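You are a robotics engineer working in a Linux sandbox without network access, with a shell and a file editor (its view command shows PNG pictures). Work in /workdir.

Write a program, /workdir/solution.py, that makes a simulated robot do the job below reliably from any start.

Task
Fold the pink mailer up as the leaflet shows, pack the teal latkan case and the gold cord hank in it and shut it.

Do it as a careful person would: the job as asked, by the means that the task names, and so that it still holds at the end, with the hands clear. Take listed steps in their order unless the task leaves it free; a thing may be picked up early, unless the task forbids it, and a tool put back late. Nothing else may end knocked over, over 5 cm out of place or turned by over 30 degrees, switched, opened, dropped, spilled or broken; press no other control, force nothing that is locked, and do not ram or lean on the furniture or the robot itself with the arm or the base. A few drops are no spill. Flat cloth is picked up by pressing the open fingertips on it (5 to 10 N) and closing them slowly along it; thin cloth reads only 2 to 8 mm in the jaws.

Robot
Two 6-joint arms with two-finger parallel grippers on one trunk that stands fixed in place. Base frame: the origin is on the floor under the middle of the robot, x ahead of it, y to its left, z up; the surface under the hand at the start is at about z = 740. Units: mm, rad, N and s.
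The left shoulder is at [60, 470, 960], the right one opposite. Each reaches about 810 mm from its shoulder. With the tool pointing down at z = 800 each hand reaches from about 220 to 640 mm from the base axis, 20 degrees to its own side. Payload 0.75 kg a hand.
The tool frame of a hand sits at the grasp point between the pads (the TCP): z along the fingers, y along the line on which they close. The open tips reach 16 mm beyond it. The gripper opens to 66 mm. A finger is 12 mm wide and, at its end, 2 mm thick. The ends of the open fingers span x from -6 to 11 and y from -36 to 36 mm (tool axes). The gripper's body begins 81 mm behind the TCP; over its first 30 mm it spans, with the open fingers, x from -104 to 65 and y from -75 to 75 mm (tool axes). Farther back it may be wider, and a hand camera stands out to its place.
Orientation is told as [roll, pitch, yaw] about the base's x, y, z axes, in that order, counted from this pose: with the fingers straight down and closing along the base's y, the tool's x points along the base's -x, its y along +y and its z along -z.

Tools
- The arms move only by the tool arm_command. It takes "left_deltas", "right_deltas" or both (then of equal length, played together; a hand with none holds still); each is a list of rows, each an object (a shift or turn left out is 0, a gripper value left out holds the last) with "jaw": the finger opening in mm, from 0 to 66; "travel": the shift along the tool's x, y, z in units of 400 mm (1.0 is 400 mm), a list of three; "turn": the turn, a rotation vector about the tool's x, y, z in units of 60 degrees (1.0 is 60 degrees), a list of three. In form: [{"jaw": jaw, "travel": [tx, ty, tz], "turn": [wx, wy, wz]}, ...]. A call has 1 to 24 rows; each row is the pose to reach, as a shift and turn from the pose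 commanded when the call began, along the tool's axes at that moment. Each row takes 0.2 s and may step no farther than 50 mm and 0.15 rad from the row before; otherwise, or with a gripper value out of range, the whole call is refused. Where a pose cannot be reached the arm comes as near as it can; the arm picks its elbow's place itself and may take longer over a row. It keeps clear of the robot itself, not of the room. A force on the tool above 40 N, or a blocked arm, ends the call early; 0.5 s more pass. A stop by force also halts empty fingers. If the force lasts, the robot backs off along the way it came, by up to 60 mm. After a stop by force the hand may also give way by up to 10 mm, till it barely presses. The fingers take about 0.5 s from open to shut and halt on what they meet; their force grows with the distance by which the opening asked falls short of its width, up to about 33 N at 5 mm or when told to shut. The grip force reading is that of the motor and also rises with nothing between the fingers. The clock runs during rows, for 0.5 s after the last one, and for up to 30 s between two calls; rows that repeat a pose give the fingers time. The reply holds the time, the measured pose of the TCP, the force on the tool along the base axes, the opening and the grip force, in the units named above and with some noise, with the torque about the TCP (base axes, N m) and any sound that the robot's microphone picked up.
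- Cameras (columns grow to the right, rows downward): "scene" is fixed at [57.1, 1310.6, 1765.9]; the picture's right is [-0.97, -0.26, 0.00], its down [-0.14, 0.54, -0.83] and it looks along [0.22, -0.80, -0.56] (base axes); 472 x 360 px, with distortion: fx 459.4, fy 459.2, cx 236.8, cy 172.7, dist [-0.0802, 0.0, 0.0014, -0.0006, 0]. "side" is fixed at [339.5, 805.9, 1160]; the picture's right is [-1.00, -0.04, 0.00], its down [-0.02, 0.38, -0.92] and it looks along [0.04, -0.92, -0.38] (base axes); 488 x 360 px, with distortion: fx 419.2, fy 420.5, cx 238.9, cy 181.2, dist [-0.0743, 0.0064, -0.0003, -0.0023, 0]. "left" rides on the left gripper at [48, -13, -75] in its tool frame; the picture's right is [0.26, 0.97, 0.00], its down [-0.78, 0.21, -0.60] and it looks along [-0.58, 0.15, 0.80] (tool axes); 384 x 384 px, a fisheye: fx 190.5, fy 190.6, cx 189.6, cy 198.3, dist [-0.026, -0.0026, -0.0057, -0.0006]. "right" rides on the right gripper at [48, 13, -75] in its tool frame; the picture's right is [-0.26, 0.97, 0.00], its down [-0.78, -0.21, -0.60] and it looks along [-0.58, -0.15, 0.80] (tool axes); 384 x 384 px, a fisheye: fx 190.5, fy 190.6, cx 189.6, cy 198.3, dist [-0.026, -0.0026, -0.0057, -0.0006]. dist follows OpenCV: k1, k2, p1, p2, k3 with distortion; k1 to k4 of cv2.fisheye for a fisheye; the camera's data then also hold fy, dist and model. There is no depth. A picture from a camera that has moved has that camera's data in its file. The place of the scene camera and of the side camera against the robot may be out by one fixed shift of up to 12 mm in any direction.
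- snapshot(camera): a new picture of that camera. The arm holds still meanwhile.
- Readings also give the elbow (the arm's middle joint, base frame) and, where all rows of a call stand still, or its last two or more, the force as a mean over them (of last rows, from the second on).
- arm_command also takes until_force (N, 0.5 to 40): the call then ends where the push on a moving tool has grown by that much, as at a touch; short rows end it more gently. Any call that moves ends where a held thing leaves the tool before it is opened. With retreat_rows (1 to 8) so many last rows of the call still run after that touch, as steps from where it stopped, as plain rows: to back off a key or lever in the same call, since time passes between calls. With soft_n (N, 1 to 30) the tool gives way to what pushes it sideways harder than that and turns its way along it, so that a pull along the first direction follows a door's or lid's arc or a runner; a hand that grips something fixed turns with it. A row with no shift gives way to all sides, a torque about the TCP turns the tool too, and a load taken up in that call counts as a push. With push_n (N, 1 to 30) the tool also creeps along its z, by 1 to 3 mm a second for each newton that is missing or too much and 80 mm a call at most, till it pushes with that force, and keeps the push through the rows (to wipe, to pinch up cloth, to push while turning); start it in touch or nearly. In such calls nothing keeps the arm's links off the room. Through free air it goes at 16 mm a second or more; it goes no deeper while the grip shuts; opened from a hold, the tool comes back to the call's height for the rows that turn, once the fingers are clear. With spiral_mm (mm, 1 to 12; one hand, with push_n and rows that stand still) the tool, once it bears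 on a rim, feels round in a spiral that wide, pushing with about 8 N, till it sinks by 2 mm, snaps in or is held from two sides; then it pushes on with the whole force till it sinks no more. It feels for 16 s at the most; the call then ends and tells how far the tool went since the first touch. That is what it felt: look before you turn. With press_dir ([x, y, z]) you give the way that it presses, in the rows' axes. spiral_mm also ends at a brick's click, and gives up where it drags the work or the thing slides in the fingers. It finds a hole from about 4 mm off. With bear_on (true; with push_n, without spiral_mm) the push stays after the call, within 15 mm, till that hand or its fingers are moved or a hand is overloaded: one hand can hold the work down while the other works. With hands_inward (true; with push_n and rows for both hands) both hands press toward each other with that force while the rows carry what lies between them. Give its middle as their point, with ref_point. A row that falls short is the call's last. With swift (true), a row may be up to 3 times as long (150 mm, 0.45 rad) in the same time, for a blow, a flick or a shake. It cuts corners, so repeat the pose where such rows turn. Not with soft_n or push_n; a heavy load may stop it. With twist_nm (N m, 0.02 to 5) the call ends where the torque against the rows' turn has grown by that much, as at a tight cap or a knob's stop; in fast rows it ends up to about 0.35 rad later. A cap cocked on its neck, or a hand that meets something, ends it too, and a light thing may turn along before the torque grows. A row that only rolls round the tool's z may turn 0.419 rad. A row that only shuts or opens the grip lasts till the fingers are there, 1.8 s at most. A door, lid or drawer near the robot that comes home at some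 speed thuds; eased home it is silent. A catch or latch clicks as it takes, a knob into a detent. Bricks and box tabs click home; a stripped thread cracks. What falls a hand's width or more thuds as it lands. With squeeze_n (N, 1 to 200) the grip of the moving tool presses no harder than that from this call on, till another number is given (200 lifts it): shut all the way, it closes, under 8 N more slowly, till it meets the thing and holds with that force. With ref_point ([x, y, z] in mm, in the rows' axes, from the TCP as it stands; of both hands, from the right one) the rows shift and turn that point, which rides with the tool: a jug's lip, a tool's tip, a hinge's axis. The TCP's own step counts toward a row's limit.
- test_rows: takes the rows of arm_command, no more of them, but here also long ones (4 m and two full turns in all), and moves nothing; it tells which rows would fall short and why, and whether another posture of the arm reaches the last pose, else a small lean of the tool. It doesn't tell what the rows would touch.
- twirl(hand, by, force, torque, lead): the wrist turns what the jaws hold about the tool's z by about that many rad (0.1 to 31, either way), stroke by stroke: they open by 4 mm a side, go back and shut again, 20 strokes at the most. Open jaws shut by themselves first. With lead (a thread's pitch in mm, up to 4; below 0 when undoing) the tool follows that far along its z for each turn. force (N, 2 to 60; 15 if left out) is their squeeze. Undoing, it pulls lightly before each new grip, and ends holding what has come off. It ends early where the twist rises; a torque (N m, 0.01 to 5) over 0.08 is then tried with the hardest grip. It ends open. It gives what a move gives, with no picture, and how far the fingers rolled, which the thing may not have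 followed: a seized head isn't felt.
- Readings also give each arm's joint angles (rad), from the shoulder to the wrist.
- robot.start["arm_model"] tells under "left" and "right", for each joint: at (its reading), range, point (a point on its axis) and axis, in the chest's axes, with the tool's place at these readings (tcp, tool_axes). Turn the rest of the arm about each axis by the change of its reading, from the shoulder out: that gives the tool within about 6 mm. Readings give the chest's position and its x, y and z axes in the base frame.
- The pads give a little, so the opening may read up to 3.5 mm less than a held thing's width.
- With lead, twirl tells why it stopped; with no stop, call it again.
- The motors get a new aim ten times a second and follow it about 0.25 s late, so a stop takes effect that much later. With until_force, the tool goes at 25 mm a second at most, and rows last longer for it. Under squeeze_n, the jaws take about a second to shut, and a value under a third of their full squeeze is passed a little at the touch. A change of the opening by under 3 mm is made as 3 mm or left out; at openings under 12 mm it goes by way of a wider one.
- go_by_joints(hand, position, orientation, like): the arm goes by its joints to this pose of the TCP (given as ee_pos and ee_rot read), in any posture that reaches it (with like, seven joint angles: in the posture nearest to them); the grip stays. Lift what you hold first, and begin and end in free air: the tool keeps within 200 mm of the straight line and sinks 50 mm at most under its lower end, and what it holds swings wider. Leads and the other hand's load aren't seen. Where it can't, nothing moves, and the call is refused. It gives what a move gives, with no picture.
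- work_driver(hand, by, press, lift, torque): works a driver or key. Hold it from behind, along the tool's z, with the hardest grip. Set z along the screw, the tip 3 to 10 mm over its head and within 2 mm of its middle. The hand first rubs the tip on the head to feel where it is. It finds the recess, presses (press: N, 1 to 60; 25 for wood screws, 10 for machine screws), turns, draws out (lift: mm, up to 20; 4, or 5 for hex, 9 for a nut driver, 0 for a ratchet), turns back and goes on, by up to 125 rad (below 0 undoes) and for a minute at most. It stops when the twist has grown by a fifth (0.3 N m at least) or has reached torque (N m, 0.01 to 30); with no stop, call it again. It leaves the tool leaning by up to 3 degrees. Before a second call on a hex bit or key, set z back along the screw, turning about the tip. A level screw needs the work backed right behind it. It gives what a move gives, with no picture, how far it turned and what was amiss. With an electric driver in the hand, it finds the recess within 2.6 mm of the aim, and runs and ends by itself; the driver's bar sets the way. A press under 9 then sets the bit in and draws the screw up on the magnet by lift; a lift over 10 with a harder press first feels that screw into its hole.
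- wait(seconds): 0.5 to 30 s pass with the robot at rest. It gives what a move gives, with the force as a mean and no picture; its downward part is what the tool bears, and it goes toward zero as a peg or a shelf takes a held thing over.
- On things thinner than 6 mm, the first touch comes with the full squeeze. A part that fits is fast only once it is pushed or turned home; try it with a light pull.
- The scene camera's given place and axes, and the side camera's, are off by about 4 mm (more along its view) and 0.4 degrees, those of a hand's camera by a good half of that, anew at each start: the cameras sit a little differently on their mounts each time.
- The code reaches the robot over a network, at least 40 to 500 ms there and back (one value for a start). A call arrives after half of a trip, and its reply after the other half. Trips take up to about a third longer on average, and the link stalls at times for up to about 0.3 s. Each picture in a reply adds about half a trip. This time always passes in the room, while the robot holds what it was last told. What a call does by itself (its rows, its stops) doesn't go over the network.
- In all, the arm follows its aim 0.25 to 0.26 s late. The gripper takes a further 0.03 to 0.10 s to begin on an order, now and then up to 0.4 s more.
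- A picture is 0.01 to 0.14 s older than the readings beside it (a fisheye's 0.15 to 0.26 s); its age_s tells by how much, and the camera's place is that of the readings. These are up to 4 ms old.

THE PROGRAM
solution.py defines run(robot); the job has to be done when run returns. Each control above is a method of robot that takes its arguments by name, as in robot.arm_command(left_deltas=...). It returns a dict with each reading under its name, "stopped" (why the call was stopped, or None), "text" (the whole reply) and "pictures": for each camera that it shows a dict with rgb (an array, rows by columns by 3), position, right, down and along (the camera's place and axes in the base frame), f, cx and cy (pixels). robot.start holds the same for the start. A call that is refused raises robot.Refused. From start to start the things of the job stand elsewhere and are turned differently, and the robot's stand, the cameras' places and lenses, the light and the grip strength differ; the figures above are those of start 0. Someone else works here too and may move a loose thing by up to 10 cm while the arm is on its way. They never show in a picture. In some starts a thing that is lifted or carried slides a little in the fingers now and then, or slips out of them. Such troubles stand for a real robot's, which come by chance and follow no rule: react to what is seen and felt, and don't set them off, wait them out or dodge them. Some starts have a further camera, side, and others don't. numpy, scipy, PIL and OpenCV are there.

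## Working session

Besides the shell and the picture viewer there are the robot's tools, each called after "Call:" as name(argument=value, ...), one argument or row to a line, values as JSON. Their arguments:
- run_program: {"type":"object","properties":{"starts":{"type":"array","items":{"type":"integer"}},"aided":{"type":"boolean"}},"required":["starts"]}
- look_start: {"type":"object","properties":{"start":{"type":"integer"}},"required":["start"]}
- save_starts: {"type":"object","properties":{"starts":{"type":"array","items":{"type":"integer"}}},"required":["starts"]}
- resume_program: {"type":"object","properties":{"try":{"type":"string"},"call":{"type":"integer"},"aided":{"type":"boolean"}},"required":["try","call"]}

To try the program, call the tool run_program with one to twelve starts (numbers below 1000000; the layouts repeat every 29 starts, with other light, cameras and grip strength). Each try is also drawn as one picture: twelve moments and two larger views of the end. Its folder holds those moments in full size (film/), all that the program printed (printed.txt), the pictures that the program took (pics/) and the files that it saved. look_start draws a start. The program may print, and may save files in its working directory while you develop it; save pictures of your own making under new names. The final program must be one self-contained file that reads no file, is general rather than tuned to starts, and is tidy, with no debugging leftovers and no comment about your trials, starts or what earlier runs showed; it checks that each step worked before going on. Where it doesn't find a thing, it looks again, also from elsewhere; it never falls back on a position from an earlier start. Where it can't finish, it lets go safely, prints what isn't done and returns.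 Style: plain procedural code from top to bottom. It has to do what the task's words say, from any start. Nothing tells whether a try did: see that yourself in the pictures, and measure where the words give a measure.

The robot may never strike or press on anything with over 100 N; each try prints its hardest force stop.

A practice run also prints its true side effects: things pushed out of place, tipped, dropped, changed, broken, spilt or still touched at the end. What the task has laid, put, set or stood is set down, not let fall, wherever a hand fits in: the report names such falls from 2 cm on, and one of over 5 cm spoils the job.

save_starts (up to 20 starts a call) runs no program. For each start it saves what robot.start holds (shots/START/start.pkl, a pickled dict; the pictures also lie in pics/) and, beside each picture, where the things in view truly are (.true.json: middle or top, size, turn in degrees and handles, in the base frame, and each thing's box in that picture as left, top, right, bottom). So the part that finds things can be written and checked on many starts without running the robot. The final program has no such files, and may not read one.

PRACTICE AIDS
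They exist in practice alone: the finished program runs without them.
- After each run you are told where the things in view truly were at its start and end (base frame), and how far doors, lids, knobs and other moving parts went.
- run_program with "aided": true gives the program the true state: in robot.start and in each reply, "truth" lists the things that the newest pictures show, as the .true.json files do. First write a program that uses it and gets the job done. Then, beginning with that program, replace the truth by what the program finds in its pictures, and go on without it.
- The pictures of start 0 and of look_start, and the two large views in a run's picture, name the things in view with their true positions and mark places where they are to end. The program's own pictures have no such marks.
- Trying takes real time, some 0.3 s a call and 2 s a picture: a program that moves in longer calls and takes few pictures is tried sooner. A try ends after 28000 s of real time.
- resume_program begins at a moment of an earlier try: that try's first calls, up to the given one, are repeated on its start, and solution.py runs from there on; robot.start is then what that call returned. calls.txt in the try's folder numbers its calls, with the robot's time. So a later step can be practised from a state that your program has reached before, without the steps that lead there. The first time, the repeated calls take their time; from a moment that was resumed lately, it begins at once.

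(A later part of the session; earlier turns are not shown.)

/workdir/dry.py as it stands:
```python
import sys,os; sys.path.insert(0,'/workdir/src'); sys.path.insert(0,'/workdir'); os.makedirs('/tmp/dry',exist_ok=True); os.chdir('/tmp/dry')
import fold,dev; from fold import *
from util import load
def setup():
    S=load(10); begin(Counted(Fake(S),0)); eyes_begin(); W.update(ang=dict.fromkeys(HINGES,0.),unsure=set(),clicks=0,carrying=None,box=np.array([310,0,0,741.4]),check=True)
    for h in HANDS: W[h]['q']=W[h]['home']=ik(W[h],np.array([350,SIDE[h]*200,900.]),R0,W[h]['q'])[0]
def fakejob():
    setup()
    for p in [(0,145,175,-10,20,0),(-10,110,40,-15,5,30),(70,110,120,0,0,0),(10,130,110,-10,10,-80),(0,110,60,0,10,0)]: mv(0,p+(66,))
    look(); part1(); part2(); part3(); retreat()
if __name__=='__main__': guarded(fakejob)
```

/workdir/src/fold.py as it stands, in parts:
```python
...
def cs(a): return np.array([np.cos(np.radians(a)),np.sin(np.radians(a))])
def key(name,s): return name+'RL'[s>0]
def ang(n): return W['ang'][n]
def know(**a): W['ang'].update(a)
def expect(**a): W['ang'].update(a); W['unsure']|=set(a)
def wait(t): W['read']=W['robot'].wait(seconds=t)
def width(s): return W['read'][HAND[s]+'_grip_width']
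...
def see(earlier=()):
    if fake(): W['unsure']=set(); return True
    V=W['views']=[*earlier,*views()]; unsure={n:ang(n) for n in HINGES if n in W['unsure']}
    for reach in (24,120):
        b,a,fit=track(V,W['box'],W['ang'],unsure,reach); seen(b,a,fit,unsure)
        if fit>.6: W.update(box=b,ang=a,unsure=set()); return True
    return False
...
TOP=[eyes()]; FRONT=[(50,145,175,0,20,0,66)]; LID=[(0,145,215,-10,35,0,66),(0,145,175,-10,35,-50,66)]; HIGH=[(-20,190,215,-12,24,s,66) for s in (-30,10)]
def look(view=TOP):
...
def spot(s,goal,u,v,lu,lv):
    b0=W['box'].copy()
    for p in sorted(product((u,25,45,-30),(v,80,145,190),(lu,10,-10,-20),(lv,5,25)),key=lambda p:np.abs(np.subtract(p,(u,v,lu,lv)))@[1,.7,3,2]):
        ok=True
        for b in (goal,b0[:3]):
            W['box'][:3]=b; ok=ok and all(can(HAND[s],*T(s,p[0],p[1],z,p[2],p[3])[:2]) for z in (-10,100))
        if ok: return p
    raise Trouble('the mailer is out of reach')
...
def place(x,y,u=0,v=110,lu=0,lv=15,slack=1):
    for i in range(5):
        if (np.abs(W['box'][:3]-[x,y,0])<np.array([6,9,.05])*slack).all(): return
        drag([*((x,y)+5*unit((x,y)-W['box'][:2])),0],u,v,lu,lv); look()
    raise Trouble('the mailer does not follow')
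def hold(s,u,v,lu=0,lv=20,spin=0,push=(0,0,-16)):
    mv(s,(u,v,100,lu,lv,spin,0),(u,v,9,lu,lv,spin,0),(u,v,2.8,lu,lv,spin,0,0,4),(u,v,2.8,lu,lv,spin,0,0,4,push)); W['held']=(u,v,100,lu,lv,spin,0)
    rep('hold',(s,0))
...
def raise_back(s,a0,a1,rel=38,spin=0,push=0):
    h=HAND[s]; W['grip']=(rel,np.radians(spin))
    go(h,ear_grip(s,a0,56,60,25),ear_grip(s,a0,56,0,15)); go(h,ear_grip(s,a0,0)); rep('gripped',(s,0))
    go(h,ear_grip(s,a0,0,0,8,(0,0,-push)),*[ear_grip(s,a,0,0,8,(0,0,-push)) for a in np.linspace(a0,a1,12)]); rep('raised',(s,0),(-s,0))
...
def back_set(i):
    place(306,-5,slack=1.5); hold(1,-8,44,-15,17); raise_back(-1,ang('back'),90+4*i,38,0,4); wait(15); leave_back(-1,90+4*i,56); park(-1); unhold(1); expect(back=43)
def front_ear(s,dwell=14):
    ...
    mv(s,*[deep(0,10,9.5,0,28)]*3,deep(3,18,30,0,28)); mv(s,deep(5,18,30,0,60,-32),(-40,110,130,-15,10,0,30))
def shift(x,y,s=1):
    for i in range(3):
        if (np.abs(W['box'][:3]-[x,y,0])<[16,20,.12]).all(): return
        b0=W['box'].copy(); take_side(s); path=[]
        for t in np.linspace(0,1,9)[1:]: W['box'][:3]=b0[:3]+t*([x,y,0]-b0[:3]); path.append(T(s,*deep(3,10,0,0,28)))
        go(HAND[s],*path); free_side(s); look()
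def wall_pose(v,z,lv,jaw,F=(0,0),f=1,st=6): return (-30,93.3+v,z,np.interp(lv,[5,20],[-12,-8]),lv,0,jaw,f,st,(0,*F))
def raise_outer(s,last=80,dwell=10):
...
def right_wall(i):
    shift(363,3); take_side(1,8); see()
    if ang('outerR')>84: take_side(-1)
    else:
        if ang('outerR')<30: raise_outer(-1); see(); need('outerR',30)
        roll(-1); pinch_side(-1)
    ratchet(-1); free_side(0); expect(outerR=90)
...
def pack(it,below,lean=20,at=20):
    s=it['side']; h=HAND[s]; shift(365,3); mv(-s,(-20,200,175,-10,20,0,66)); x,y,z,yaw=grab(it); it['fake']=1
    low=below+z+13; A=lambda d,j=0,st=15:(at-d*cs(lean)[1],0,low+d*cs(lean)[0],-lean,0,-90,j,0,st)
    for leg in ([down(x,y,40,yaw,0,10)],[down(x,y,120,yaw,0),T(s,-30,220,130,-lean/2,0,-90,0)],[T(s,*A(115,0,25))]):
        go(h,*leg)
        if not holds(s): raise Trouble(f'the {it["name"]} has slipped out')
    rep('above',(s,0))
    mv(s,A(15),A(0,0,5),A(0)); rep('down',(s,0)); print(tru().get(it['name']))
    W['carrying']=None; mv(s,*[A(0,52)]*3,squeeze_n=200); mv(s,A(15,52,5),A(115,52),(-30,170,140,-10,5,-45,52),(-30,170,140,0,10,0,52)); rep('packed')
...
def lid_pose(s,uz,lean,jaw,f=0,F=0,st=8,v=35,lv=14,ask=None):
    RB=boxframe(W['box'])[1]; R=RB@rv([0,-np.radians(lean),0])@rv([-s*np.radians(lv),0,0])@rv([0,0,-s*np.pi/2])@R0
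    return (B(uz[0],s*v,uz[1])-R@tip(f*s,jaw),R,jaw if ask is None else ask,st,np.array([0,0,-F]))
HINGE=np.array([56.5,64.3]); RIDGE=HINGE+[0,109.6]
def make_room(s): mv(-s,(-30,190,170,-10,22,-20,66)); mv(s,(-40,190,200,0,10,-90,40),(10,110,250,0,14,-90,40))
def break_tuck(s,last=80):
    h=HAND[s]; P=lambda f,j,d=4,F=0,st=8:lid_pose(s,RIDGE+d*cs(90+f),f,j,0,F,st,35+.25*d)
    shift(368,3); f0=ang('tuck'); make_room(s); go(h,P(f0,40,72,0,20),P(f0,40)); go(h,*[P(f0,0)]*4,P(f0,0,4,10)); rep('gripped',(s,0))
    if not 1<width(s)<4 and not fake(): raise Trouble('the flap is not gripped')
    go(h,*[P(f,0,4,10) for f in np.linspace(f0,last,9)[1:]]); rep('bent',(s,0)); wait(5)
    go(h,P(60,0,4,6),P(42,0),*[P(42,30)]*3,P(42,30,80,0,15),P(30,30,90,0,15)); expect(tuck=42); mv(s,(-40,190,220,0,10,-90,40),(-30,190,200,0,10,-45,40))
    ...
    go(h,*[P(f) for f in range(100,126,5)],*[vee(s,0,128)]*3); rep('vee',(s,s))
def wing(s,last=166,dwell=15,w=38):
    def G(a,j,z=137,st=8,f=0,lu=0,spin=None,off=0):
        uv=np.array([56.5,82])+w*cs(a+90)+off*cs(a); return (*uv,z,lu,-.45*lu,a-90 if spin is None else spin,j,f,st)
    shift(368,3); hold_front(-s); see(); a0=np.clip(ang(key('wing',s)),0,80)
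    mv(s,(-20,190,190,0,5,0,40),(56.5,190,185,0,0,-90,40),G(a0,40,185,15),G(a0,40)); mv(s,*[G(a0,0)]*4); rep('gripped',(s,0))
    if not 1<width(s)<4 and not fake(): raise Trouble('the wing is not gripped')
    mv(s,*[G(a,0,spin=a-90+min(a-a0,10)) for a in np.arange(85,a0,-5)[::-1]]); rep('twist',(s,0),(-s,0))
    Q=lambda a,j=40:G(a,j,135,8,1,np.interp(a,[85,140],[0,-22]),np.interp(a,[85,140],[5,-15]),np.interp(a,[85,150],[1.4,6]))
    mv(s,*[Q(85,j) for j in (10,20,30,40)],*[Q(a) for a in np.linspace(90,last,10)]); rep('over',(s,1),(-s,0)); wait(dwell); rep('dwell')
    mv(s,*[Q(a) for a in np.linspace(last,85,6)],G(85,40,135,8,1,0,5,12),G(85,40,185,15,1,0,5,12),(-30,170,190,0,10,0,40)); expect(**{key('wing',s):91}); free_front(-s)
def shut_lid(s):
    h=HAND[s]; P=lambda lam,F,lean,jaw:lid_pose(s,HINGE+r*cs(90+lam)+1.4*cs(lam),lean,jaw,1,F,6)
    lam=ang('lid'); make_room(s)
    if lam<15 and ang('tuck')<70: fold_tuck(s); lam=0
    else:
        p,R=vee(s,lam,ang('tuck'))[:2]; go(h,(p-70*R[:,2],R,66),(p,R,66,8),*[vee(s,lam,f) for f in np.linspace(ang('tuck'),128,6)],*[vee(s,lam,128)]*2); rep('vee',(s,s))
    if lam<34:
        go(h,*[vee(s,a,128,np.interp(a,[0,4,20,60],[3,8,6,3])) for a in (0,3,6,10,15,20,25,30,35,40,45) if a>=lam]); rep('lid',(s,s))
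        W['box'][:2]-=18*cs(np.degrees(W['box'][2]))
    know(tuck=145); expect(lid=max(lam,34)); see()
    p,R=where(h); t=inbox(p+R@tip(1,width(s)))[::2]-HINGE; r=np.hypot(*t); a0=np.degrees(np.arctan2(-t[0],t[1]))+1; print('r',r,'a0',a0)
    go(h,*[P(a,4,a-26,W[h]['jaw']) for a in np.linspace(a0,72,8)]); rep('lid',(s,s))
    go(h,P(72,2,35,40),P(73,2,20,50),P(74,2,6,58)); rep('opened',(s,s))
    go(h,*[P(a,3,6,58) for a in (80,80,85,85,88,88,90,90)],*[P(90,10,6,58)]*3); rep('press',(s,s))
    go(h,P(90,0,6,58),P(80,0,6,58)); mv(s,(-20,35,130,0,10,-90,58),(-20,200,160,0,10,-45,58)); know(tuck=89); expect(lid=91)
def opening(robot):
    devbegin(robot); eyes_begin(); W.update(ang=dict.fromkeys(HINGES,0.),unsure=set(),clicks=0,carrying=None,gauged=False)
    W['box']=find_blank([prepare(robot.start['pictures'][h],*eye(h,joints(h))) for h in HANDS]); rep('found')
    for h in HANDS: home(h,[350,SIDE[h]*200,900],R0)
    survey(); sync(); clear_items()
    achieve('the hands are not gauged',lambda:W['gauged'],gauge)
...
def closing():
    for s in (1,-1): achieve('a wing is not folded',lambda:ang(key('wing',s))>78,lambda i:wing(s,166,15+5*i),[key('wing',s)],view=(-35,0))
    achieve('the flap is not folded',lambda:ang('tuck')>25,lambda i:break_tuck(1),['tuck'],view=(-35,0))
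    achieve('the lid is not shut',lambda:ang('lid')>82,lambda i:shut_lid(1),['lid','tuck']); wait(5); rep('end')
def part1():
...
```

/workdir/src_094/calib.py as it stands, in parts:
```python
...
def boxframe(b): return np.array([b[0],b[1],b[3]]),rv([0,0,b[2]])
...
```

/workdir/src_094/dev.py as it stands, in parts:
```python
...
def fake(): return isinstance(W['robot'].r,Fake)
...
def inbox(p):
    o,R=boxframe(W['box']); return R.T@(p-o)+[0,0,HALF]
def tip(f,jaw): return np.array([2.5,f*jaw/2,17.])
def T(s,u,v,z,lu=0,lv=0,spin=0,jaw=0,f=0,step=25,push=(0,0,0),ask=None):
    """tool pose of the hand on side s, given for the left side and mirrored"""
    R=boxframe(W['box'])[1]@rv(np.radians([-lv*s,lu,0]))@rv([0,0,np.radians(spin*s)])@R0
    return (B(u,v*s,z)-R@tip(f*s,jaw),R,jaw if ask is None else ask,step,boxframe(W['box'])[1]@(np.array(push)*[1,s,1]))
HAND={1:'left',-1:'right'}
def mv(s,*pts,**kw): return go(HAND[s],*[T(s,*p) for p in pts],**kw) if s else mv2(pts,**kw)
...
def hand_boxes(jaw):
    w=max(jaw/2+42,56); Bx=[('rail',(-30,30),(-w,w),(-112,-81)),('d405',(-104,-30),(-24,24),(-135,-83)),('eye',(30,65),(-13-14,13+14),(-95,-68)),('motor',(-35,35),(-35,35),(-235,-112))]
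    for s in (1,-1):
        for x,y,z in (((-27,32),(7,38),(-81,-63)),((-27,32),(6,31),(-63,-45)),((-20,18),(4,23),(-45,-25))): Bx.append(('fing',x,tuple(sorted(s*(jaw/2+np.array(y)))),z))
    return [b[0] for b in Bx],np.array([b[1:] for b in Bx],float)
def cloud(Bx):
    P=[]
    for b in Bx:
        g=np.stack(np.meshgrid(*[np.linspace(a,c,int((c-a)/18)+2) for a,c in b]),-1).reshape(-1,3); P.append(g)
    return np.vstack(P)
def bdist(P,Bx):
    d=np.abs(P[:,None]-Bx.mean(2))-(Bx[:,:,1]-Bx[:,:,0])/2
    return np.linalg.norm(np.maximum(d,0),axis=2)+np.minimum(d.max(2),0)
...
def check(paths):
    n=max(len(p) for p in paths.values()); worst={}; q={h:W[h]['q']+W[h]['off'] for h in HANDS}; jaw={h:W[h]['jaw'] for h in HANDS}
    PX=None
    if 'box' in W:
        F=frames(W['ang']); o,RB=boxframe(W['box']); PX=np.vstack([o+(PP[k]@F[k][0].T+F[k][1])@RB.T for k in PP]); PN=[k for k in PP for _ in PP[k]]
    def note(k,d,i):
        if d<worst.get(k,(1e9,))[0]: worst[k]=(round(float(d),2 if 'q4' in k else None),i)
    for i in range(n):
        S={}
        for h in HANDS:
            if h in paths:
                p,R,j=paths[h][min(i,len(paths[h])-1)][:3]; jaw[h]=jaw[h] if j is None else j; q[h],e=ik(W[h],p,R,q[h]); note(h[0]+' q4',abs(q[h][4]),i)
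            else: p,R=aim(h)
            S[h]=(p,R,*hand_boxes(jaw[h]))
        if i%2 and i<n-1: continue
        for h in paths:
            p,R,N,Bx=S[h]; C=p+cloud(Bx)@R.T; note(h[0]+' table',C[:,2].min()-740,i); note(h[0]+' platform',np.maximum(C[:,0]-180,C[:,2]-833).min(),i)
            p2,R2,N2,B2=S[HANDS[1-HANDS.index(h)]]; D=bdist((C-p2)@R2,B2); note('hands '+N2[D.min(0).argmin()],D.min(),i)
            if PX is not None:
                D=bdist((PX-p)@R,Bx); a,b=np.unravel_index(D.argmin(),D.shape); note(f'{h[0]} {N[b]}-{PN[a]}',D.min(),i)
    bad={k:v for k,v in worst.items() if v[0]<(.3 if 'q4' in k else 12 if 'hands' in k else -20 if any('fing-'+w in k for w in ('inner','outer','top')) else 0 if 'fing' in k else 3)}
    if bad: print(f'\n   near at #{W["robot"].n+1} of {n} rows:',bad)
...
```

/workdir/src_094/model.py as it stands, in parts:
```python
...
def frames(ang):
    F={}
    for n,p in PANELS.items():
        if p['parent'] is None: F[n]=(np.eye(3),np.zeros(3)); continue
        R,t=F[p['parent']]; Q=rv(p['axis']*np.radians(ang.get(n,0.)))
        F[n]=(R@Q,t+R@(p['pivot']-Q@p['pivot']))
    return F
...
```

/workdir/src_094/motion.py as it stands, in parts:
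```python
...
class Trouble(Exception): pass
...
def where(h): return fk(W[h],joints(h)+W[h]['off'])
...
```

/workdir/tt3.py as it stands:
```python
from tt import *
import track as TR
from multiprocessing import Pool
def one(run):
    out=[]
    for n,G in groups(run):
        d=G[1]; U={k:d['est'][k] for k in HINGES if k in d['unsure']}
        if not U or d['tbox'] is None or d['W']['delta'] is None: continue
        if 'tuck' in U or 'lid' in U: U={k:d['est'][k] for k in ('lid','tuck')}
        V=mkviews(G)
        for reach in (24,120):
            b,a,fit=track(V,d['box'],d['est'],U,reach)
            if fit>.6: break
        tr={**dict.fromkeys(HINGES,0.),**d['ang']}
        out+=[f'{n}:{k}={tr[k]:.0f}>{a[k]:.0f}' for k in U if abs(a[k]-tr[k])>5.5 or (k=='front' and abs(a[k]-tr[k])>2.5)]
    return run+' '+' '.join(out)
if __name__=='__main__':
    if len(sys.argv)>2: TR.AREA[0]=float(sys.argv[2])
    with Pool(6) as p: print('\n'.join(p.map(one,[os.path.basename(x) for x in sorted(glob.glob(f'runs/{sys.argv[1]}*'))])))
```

```bash
cd /workdir && python3 - <<'E'
s=open('src/fold.py').read()
def rep(a,b):
    global s
    assert s.count(a)==1,a
    s=s.replace(a,b)
def cut(a,b,new):
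    global s
    i=s.index(a); j=s.index(b,i); s=s[:i]+new+s[j:]
rep("product((u,25,45,-30)","product((u,25,45,80,-30)")
rep("place(306,-5,slack=1.5); hold(1,-8,44,-15,17); raise_back(-1,ang('back'),90+4*i,38,0,4)","place(304,-5,slack=1.2); hold(1,-8,44,-15,17); raise_back(-1,ang('back'),90+4*i,36,0,4)")
cut("def make_room(s)","def wing(s","""def rim(j,F=0,z=52,st=8): return (-35-.58*(z-52),90,z,-30,2,0,j,0,st,(0,0,-F))
def take_rim(s):
    mv(s,(-80,170,150,-20,10,0,30),rim(30,0,90,25),rim(30)); mv(s,*[rim(0)]*4,rim(0,12)); rep('rim',(s,0))
    if not 6<width(s)<12 and not fake(): raise Trouble('the side wall is not gripped')
def free_rim(s): mv(s,*[rim(30)]*3,rim(30,0,85),(-70,170,140,-20,15,0,30))
def on_rim(z,F=0,st=25): return (-38-.3*(z-66),91.5+.5*(z-66),z,-20,30,0,0,0,st,(0,0,-F))
def over_lid(s): mv(s,(-40,190,200,0,10,-90,40),(10,110,250,-5,14,-90,40))
def break_tuck(s,last=92):
    h=HAND[s]; P=lambda f,j,d=5,st=8:lid_pose(s,HINGE+109.6*cs(90+lam)+d*cs(90+lam+f),lam+f,j,0,0,st,35+.25*d)
    shift(366,3); f0=ang('tuck'); lam=max(ang('lid'),0); take_rim(-s); over_lid(s); go(h,P(f0,40,72,20),P(f0,40)); go(h,*[P(f0,0)]*4); rep('gripped',(s,0))
    if not 1<width(s)<4 and not fake(): raise Trouble('the flap is not gripped')
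    know(tuck=last); go(h,*[P(f,0) for f in np.linspace(f0,last-lam,9)[1:]]); rep('bent',(s,0),(-s,0)); wait(6); expect(lid=lam,tuck=50)
    go(h,P(70,0),P(50,0),*[P(50,30)]*3,P(50,30,80,15),P(30,30,90,15)); mv(s,(-40,190,220,0,10,-90,40),(-30,190,200,0,10,-45,40)); free_rim(-s)
def vee(s,lam,f,F=0,r=88,d=37):
    a=HINGE+109.6*cs(90+lam)+d*cs(90+lam+f)+1.4*cs(lam+f); b=HINGE+r*cs(90+lam)+1.4*cs(lam); e=b-a
    return lid_pose(s,b,np.degrees(np.arctan2(e[1],e[0])),np.hypot(*e),1,F,6)
def fold_tuck(s,lam):
    def P(f,d=37,st=8): return lid_pose(s,HINGE+109.6*cs(90+lam)+d*cs(90+lam+f)+1.4*cs(lam+f),lam+np.interp(f,[30,90,120],[8,0,-6]),np.interp(f,[90,120],[62,44]),-1,np.interp(f,[40,70,100,120],[0,3,3,0]),st)
    f0=max(ang('tuck')-22,15); go(HAND[s],P(f0,72,15),*[P(f) for f in np.linspace(f0,90,8)]); rep('swept',(s,-s)); know(tuck=120)
    go(HAND[s],*[P(f) for f in range(100,121,5)],*[vee(s,lam,120)]*3)
""")
cut("def shut_lid(s)","def opening(","""def shut_lid(s):
    h=HAND[s]; P=lambda lam,F,lean,jaw:lid_pose(s,HINGE+r*cs(90+lam)+1.4*cs(lam),lean,jaw,1,F,6)
    lam=max(ang('lid'),0); pinched=lam<25
    if pinched: shift(366,3); take_rim(-s)
    else: mv(-s,on_rim(130),on_rim(76),on_rim(66,0,4),on_rim(66,14))
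    over_lid(s)
    if ang('tuck')<70: fold_tuck(s,lam)
    else: p,R=vee(s,lam,ang('tuck'))[:2]; go(h,(p-70*R[:,2],R,66),(p,R,66,8),*[vee(s,lam,f) for f in np.linspace(ang('tuck'),120,6)],*[vee(s,lam,120)]*2)
    rep('vee',(s,s),(-s,0))
    if pinched:
        know(lid=34); go(h,*[vee(s,a,120,np.interp(a-lam,[0,6],[0,3])) for a in np.linspace(lam,38,12)]); rep('lid',(s,s),(-s,0)); free_rim(-s)
        mv(-s,on_rim(130),on_rim(76),on_rim(66,0,4),on_rim(66,14)); lam=36
    know(tuck=125); expect(lid=lam); rep('rim',(-s,0)); box=W['box']; see(); W['box']=box
    p,R=where(h); t=inbox(p+R@tip(1,width(s)))[::2]-HINGE; r=np.hypot(*t); a0=np.degrees(np.arctan2(-t[0],t[1]))+1; print('r',r,'a0',a0); lean=np.degrees(np.arctan2(*(boxframe(W['box'])[1].T@R[:,2]*[1,1,-1])[::2]))
    know(lid=68); go(h,*[P(a,2,lean+a-a0,W[h]['jaw']) for a in np.linspace(a0,69,8)]); rep('lid',(s,s),(-s,0)); know(tuck=100)
    go(h,P(69,2,28,42),P(70,2,16,50),P(72,2,6,60)); rep('opened',(s,s)); know(lid=90,tuck=90)
    go(h,*[P(a,3,6,60) for a in (80,80,85,85,88,88,90,90)],*[P(90,10,6,60)]*3); rep('press',(s,s),(-s,0))
    go(h,P(90,0,6,60),P(80,0,6,60)); mv(s,(-20,35,130,0,10,-90,60),(-20,200,160,0,10,-45,60)); mv(-s,on_rim(68),on_rim(130)); expect(lid=91,tuck=89)
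""")
rep("[key('wing',s)],view=(-35,0))","[key('wing',s)],view=LID)")
rep("""lambda:ang('tuck')>25,lambda i:break_tuck(1),['tuck'],view=(-35,0))""","""lambda:ang('tuck')>35,lambda i:break_tuck(1),['lid','tuck'],view=LID)""")
rep("lambda i:shut_lid(1),['lid','tuck'])","lambda i:shut_lid(1),['lid','tuck'],view=LID)")
open('src/fold.py','w').write(s)
s=open('src/dev.py').read()
s=s.replace("else 0 if 'fing' in k else 3)}","else 0 if 'fing' in k else 3)+W.get('margin',0)*(.01 if 'q4' in k else 1)}")
open('src/dev.py','w').write(s)
E
cat > d2.py <<'E'
from dry import *
setup(); W['box']=np.array([366,3,0,741.4]); W['ang']=dict.fromkeys(HINGES,90.); know(lid=0,tuck=0); look(); W['margin']=8
look(LID); print('\nBREAK'); break_tuck(1); look(LID); print('\nSHUT'); shut_lid(1); look(LID); print('\nRETRY'); know(lid=50,tuck=85); look(LID); shut_lid(1)
E
python3 d2.py 2>&1 | sed -E "s/'//g" | cut -c1-250
```

```text
BREAK
# 5 rim; 
   near at #8 of 4 rows: {l fing-tuck: (4, 3)}
# 8 gripped; 
   near at #9 of 24 rows: {l fing-tuck: (-7, 20), hands rail: (-5, 22)}
# 9 bent; 
   near at #11 of 21 rows: {hands rail: (-5, 0), l fing-wingL: (7, 0), l fing-tuck: (-8, 4)}

SHUT
# 17 rim; 
   near at #19 of 18 rows: {l fing-tuck: (3, 17)}
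# 19 swept; # 20 vee; 
   near at #21 of 23 rows: {hands motor: (17, 22)}
# 21 lid; 
   near at #22 of 15 rows: {hands d405: (11, 8)}

   near at #23 of 12 rows: {r q4: (0.03, 8)}
# 23 rim; r 88.01113566057198 a0 38.088553143256426

   near at #24 of 15 rows: {l platform: (7, 14)}
# 24 lid; 
   near at #25 of 11 rows: {l platform: (10, 0)}
# 25 opened; # 26 press; 
   near at #29 of 6 rows: {r q4: (0.03, 0)}

   near at #30 of 9 rows: {r q4: (0.28, 0)}

RETRY

   near at #34 of 18 rows: {r q4: (0.03, 14)}
# 36 vee; # 36 rim; r 88.01113573574949 a0 50.08855304929046

   near at #37 of 8 rows: {l platform: (7, 7)}
# 37 lid; 
   near at #38 of 11 rows: {l platform: (10, 0)}
# 38 opened; # 39 press; 
   near at #42 of 6 rows: {r q4: (0.03, 0)}
```

```bash
cd /workdir && cat > d3.py <<'E'
from dry import *
setup(); W['box']=np.array([370,3,0,741.4]); base=dict.fromkeys(HINGES,90.)
def gap(A,Bb):
    return min(bdist((a[0]+cloud(hand_boxes(a[2])[1])@a[1].T-b[0])@b[1],hand_boxes(b[2])[1]).min() for a,b in ((A,Bb),(Bb,A)))
def card(A,names,**a):
    F=frames({**base,**a}); o,RB=boxframe(W['box']); PX=np.vstack([o+(PP[k]@F[k][0].T+F[k][1])@RB.T for k in names]); return bdist((PX-A[0])@A[1],hand_boxes(A[2])[1]).min()
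def q(h,A): return ik(W[h],A[0],A[1],W[h]['q'])[0]
def plat(A): C=A[0]+cloud(hand_boxes(A[2])[1])@A[1].T; return np.maximum(C[:,0]-180,C[:,2]-833).min()
if __name__=='__main__':
    res=[]
    for u,lu,lv,v,lw in product((-35,-25),(-40,-30,-20),(2,6),(35,50),(14,22)):
        H=T(-1,u,90,52,lu,lv,0,9,0); Ls=[lid_pose(1,RIDGE+5*cs(90+f),f,2,0,0,8,v,lw) for f in (45,60,75,90)]
        res.append((round(min(gap(H,L) for L in Ls)),round(min(card(H,['lid','tuck','wingR'],lid=l,tuck=t) for l,t in ((0,45),(0,70),(0,92),(0,120),(15,125),(25,125),(34,125)))),round(plat(H)),q('right',H)[4].round(2),[q('left',L)[4].round(1) for L in Ls[::3]],(u,lu,lv,v,lw)))
    res.sort(key=lambda r:-min(r[:2])); [print(*r) for r in res[:8]]; res=[]
    for u,lu,lv in product((-40,-20),(-30,-15,0),(10,15,20,25,45)):
        H=T(-1,u,91.5,66,lu,lv,0,0,0); Ls=[vee(1,a,120) for a in (35,50,69)]+[lid_pose(1,HINGE+85*cs(180),6,60,1)]
        res.append((round(min(gap(H,L) for L in Ls)),round(min(card(H,['lid','tuck','wingR'],lid=l,tuck=t) for l,t in ((35,125),(50,125),(50,85),(60,125),(70,100)))),round(plat(H)),q('right',H)[4].round(2),q('right',T(-1,u-19,123,130,lu,lv))[4].round(2),(u,lu,lv)))
    [print(*r) for r in res if min(r[:2])>2 and min(abs(r[3]),abs(r[4]))>.2]
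E
python3 d3.py | sed 's/np.float64//g'
```

```text
26 12 35 0.73 [(0.4), (1.2)] (-35, -40, 2, 50, 22)
18 12 34 0.66 [(0.4), (1.2)] (-35, -40, 6, 35, 22)
16 12 34 0.66 [(0.6), (1.2)] (-35, -40, 6, 50, 14)
33 12 34 0.66 [(0.4), (1.2)] (-35, -40, 6, 50, 22)
11 12 35 0.73 [(0.4), (1.2)] (-35, -40, 2, 35, 22)
9 12 35 0.73 [(0.6), (1.2)] (-35, -40, 2, 50, 14)
18 4 44 0.59 [(0.4), (1.2)] (-35, -30, 6, 35, 22)
15 4 44 0.59 [(0.6), (1.2)] (-35, -30, 6, 50, 14)
20 4 40 0.4 0.5 (-40, -30, 15)
29 6 40 0.3 0.38 (-40, -30, 20)
37 9 40 0.22 0.26 (-40, -30, 25)
70 26 40 -0.54 0.38 (-40, -30, 45)
30 3 61 0.34 0.49 (-40, -15, 20)
38 7 61 0.23 0.38 (-40, -15, 25)
75 24 61 0.41 0.36 (-40, -15, 45)
38 6 88 0.57 0.69 (-40, 0, 25)
78 23 88 0.58 0.62 (-40, 0, 45)
30 3 59 0.28 0.36 (-20, -30, 20)
75 20 59 0.52 0.37 (-20, -30, 45)
39 6 80 0.26 0.4 (-20, -15, 25)
76 22 81 0.41 0.38 (-20, -15, 45)
39 6 108 0.6 0.72 (-20, 0, 25)
78 23 108 0.6 0.65 (-20, 0, 45)
```

```bash
cd /workdir && python3 - <<'E'
s=open('src/fold.py').read()
def rep(a,b,n=1):
    global s
    assert s.count(a)==n,(a,s.count(a))
    s=s.replace(a,b)
rep("def rim(j,F=0,z=52,st=8): return (-35-.58*(z-52),90,z,-30,2,0,j,0,st,(0,0,-F))","def rim(j,F=0,z=54,st=8): return (-31-.6*(z-54),90+.1*(z-54),z,-38,5,0,j,0,st,(0,0,-F))")
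rep("rim(30,0,85),(-70,170,140,-20,15,0,30))","rim(30,0,85),(-60,150,115,-10,10,0,30))")
rep("def on_rim(z,F=0,st=25): return (-38-.3*(z-66),91.5+.5*(z-66),z,-20,30,0,0,0,st,(0,0,-F))","def on_rim(z,F=0,st=25): return (-36,91.5+.5*(z-66),z,0,33,0,0,0,st,(0,0,-F))\ndef press_rim(s): mv(s,on_rim(115),on_rim(75),on_rim(66,0,4),on_rim(66,13))")
rep("mv(-s,on_rim(130),on_rim(76),on_rim(66,0,4),on_rim(66,14))","press_rim(-s)",2)
rep("lam+f,j,0,0,st,35+.25*d)","lam+f,j,0,0,st,42+.3*d,17)")
rep("shift(366,3)","shift(370,3)",2)
rep("def break_tuck(s,last=92)","def break_tuck(s,last=90)")
open('src/fold.py','w').write(s)
E
python3 d2.py 2>&1 | sed -E "s/'//g" | grep -E "near|Err|Trou" | cut -c1-250; python3 dry.py; grep -E "near|Error|TROUBLE" /tmp/dry/log.txt | sed -E "s/'//g; s/  +/ /g" | cut -c1-150 | grep -v -E "^ near at #[0-9]+ of [0-9]+ rows: \{(. fing-[a-zA-Z]+: \([-0-9, ]+\),? ?)+\}"; for s in 21 4 18 3; do grep -B1 "STAGE the flap" runs/094_start$s/log.txt | head -0; grep -B3 "STAGE the flap is not folded 0" runs/094_start$s/log.txt | grep "see#" | cut -c1-120; done
```

```text
   near at #8 of 4 rows: {l fing-tuck: (4, 3)}
   near at #9 of 16 rows: {l fing-tuck: (-7, 12), hands rail: (14, 15)}
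   near at #11 of 21 rows: {hands rail: (15, 0), l fing-tuck: (-8, 4)}
   near at #19 of 18 rows: {l fing-tuck: (3, 17)}
   near at #22 of 15 rows: {hands d405: (16, 8)}
   near at #24 of 15 rows: {l platform: (7, 14)}
   near at #25 of 11 rows: {l platform: (10, 0)}
   near at #37 of 8 rows: {l platform: (7, 7)}
   near at #38 of 11 rows: {l platform: (10, 0)}
DONE 265 2 11
 near at #142 of 6 rows: {l q4: (0.29, 3)}
 near at #169 of 6 rows: {r q4: (0.29, 3), r d405-wingR: (-2, 2)}
 near at #171 of 8 rows: {r d405-wingR: (1, 0)}
 near at #254 of 15 rows: {l platform: (0, 14)}
  see#433 fit 0.93 [ 1.2 -0.   0.3] topL=95-10 innerL=85+9 wingL=88+5 wingR*=92-1
  see#420 fit 0.99 [ 1.5 -0.3 -0.7] wingR*=92+1 topL=94-11 innerL=86+8
  see#422 fit 0.84 [ 1.3 -0.1  1.2] innerL=91+4 wingL=87+7 wingR*=93+2
  see#474 fit 0.92 [ 1.3  0.1 -0.6] topL=95-11 innerL=85+9 wingL=87+5 wingR*=93-2
```

```bash
cd /workdir && python3 - <<'E'
s=open('src/fold.py').read()
def rep(a,b,n=1):
    global s
    assert s.count(a)==n,(a,s.count(a))
    s=s.replace(a,b)
def cut(a,b,new):
    global s
    i=s.index(a); j=s.index(b,i); s=s[:i]+new+s[j:]
cut("def rim(j","def on_rim","")
cut("def shift(","def wall_pose","""def rim(lean,j,F=0,z=54,st=8): return (-31-lean/60*(z-54),90+.1*(z-54),z,-lean,5,0,j,0,st,(0,0,-F))
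def take_rim(s,lean=38,F=12):
    mv(s,(-70,170,150,-15,10,0,30),rim(lean,30,0,90,25),rim(lean,30)); mv(s,*[rim(lean,0)]*4,rim(lean,0,F)); rep('rim',(s,0))
    if not 6<width(s)<12 and not fake(): raise Trouble('the side wall is not gripped')
def free_rim(s,lean=38): mv(s,*[rim(lean,30)]*3,rim(lean,30,0,85),(-60,150,115,-10,10,0,30))
def shift(x,y,s=1):
    for i in range(3):
        if (np.abs(W['box'][:3]-[x,y,0])<[14,20,.12]).all(): return
        b0=W['box'].copy(); take_rim(s,24,0); path=[]
        for t in np.linspace(0,1,9)[1:]: W['box'][:3]=b0[:3]+t*([x,y,0]-b0[:3]); path.append(T(s,*rim(24,0)))
        go(HAND[s],*path); rep('shifted',(s,0)); free_rim(s,24); look()
""")
rep("shift(370,3)","shift(378,3)",2); rep("shift(368,3)","shift(376,3)"); rep("shift(365,3)","shift(370,3)"); rep("shift(363,3)","shift(366,3)")
open('src/fold.py','w').write(s)
E
python3 dry.py; grep -E "near|Error|TROUBLE" /tmp/dry/log.txt | sed -E "s/'//g; s/  +/ /g" | cut -c1-150 | grep -v -E "^ near at #[0-9]+ of [0-9]+ rows: \{(. fing-[a-zA-Z]+: \([-0-9, ]+\),? ?)+\}"
cat > d4.py <<'E'
from dry import *
for b in ((320,0,0),(450,0,0),(380,60,.3),(380,-60,-.3),(340,-30,.3)):
    setup(); W['box']=np.array([*b,741.4]); W['ang']=dict.fromkeys(HINGES,90.); know(lid=0,tuck=50); look(); print('\n',b)
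    try: shift(378,3)
    except Trouble as e: print('TROUBLE',e)
E
python3 d4.py | grep -E "near|TROU|^ \("| sed -E "s/'//g" | cut -c1-200
```

```text
DONE 270 2 12
 near at #142 of 6 rows: {l q4: (0.29, 3)}
 near at #169 of 6 rows: {r q4: (0.29, 3), r d405-wingR: (-2, 2)}
 near at #171 of 8 rows: {r d405-wingR: (1, 0)}
 (320, 0, 0)
 (450, 0, 0)
   near at #4 of 16 rows: {l fing-wingL: (-6, 4), l d405-tuck: (-1, 10)}
 (380, 60, 0.3)
 (380, -60, -0.3)
   near at #4 of 12 rows: {l d405-tuck: (-20, 2)}
 (340, -30, 0.3)
```

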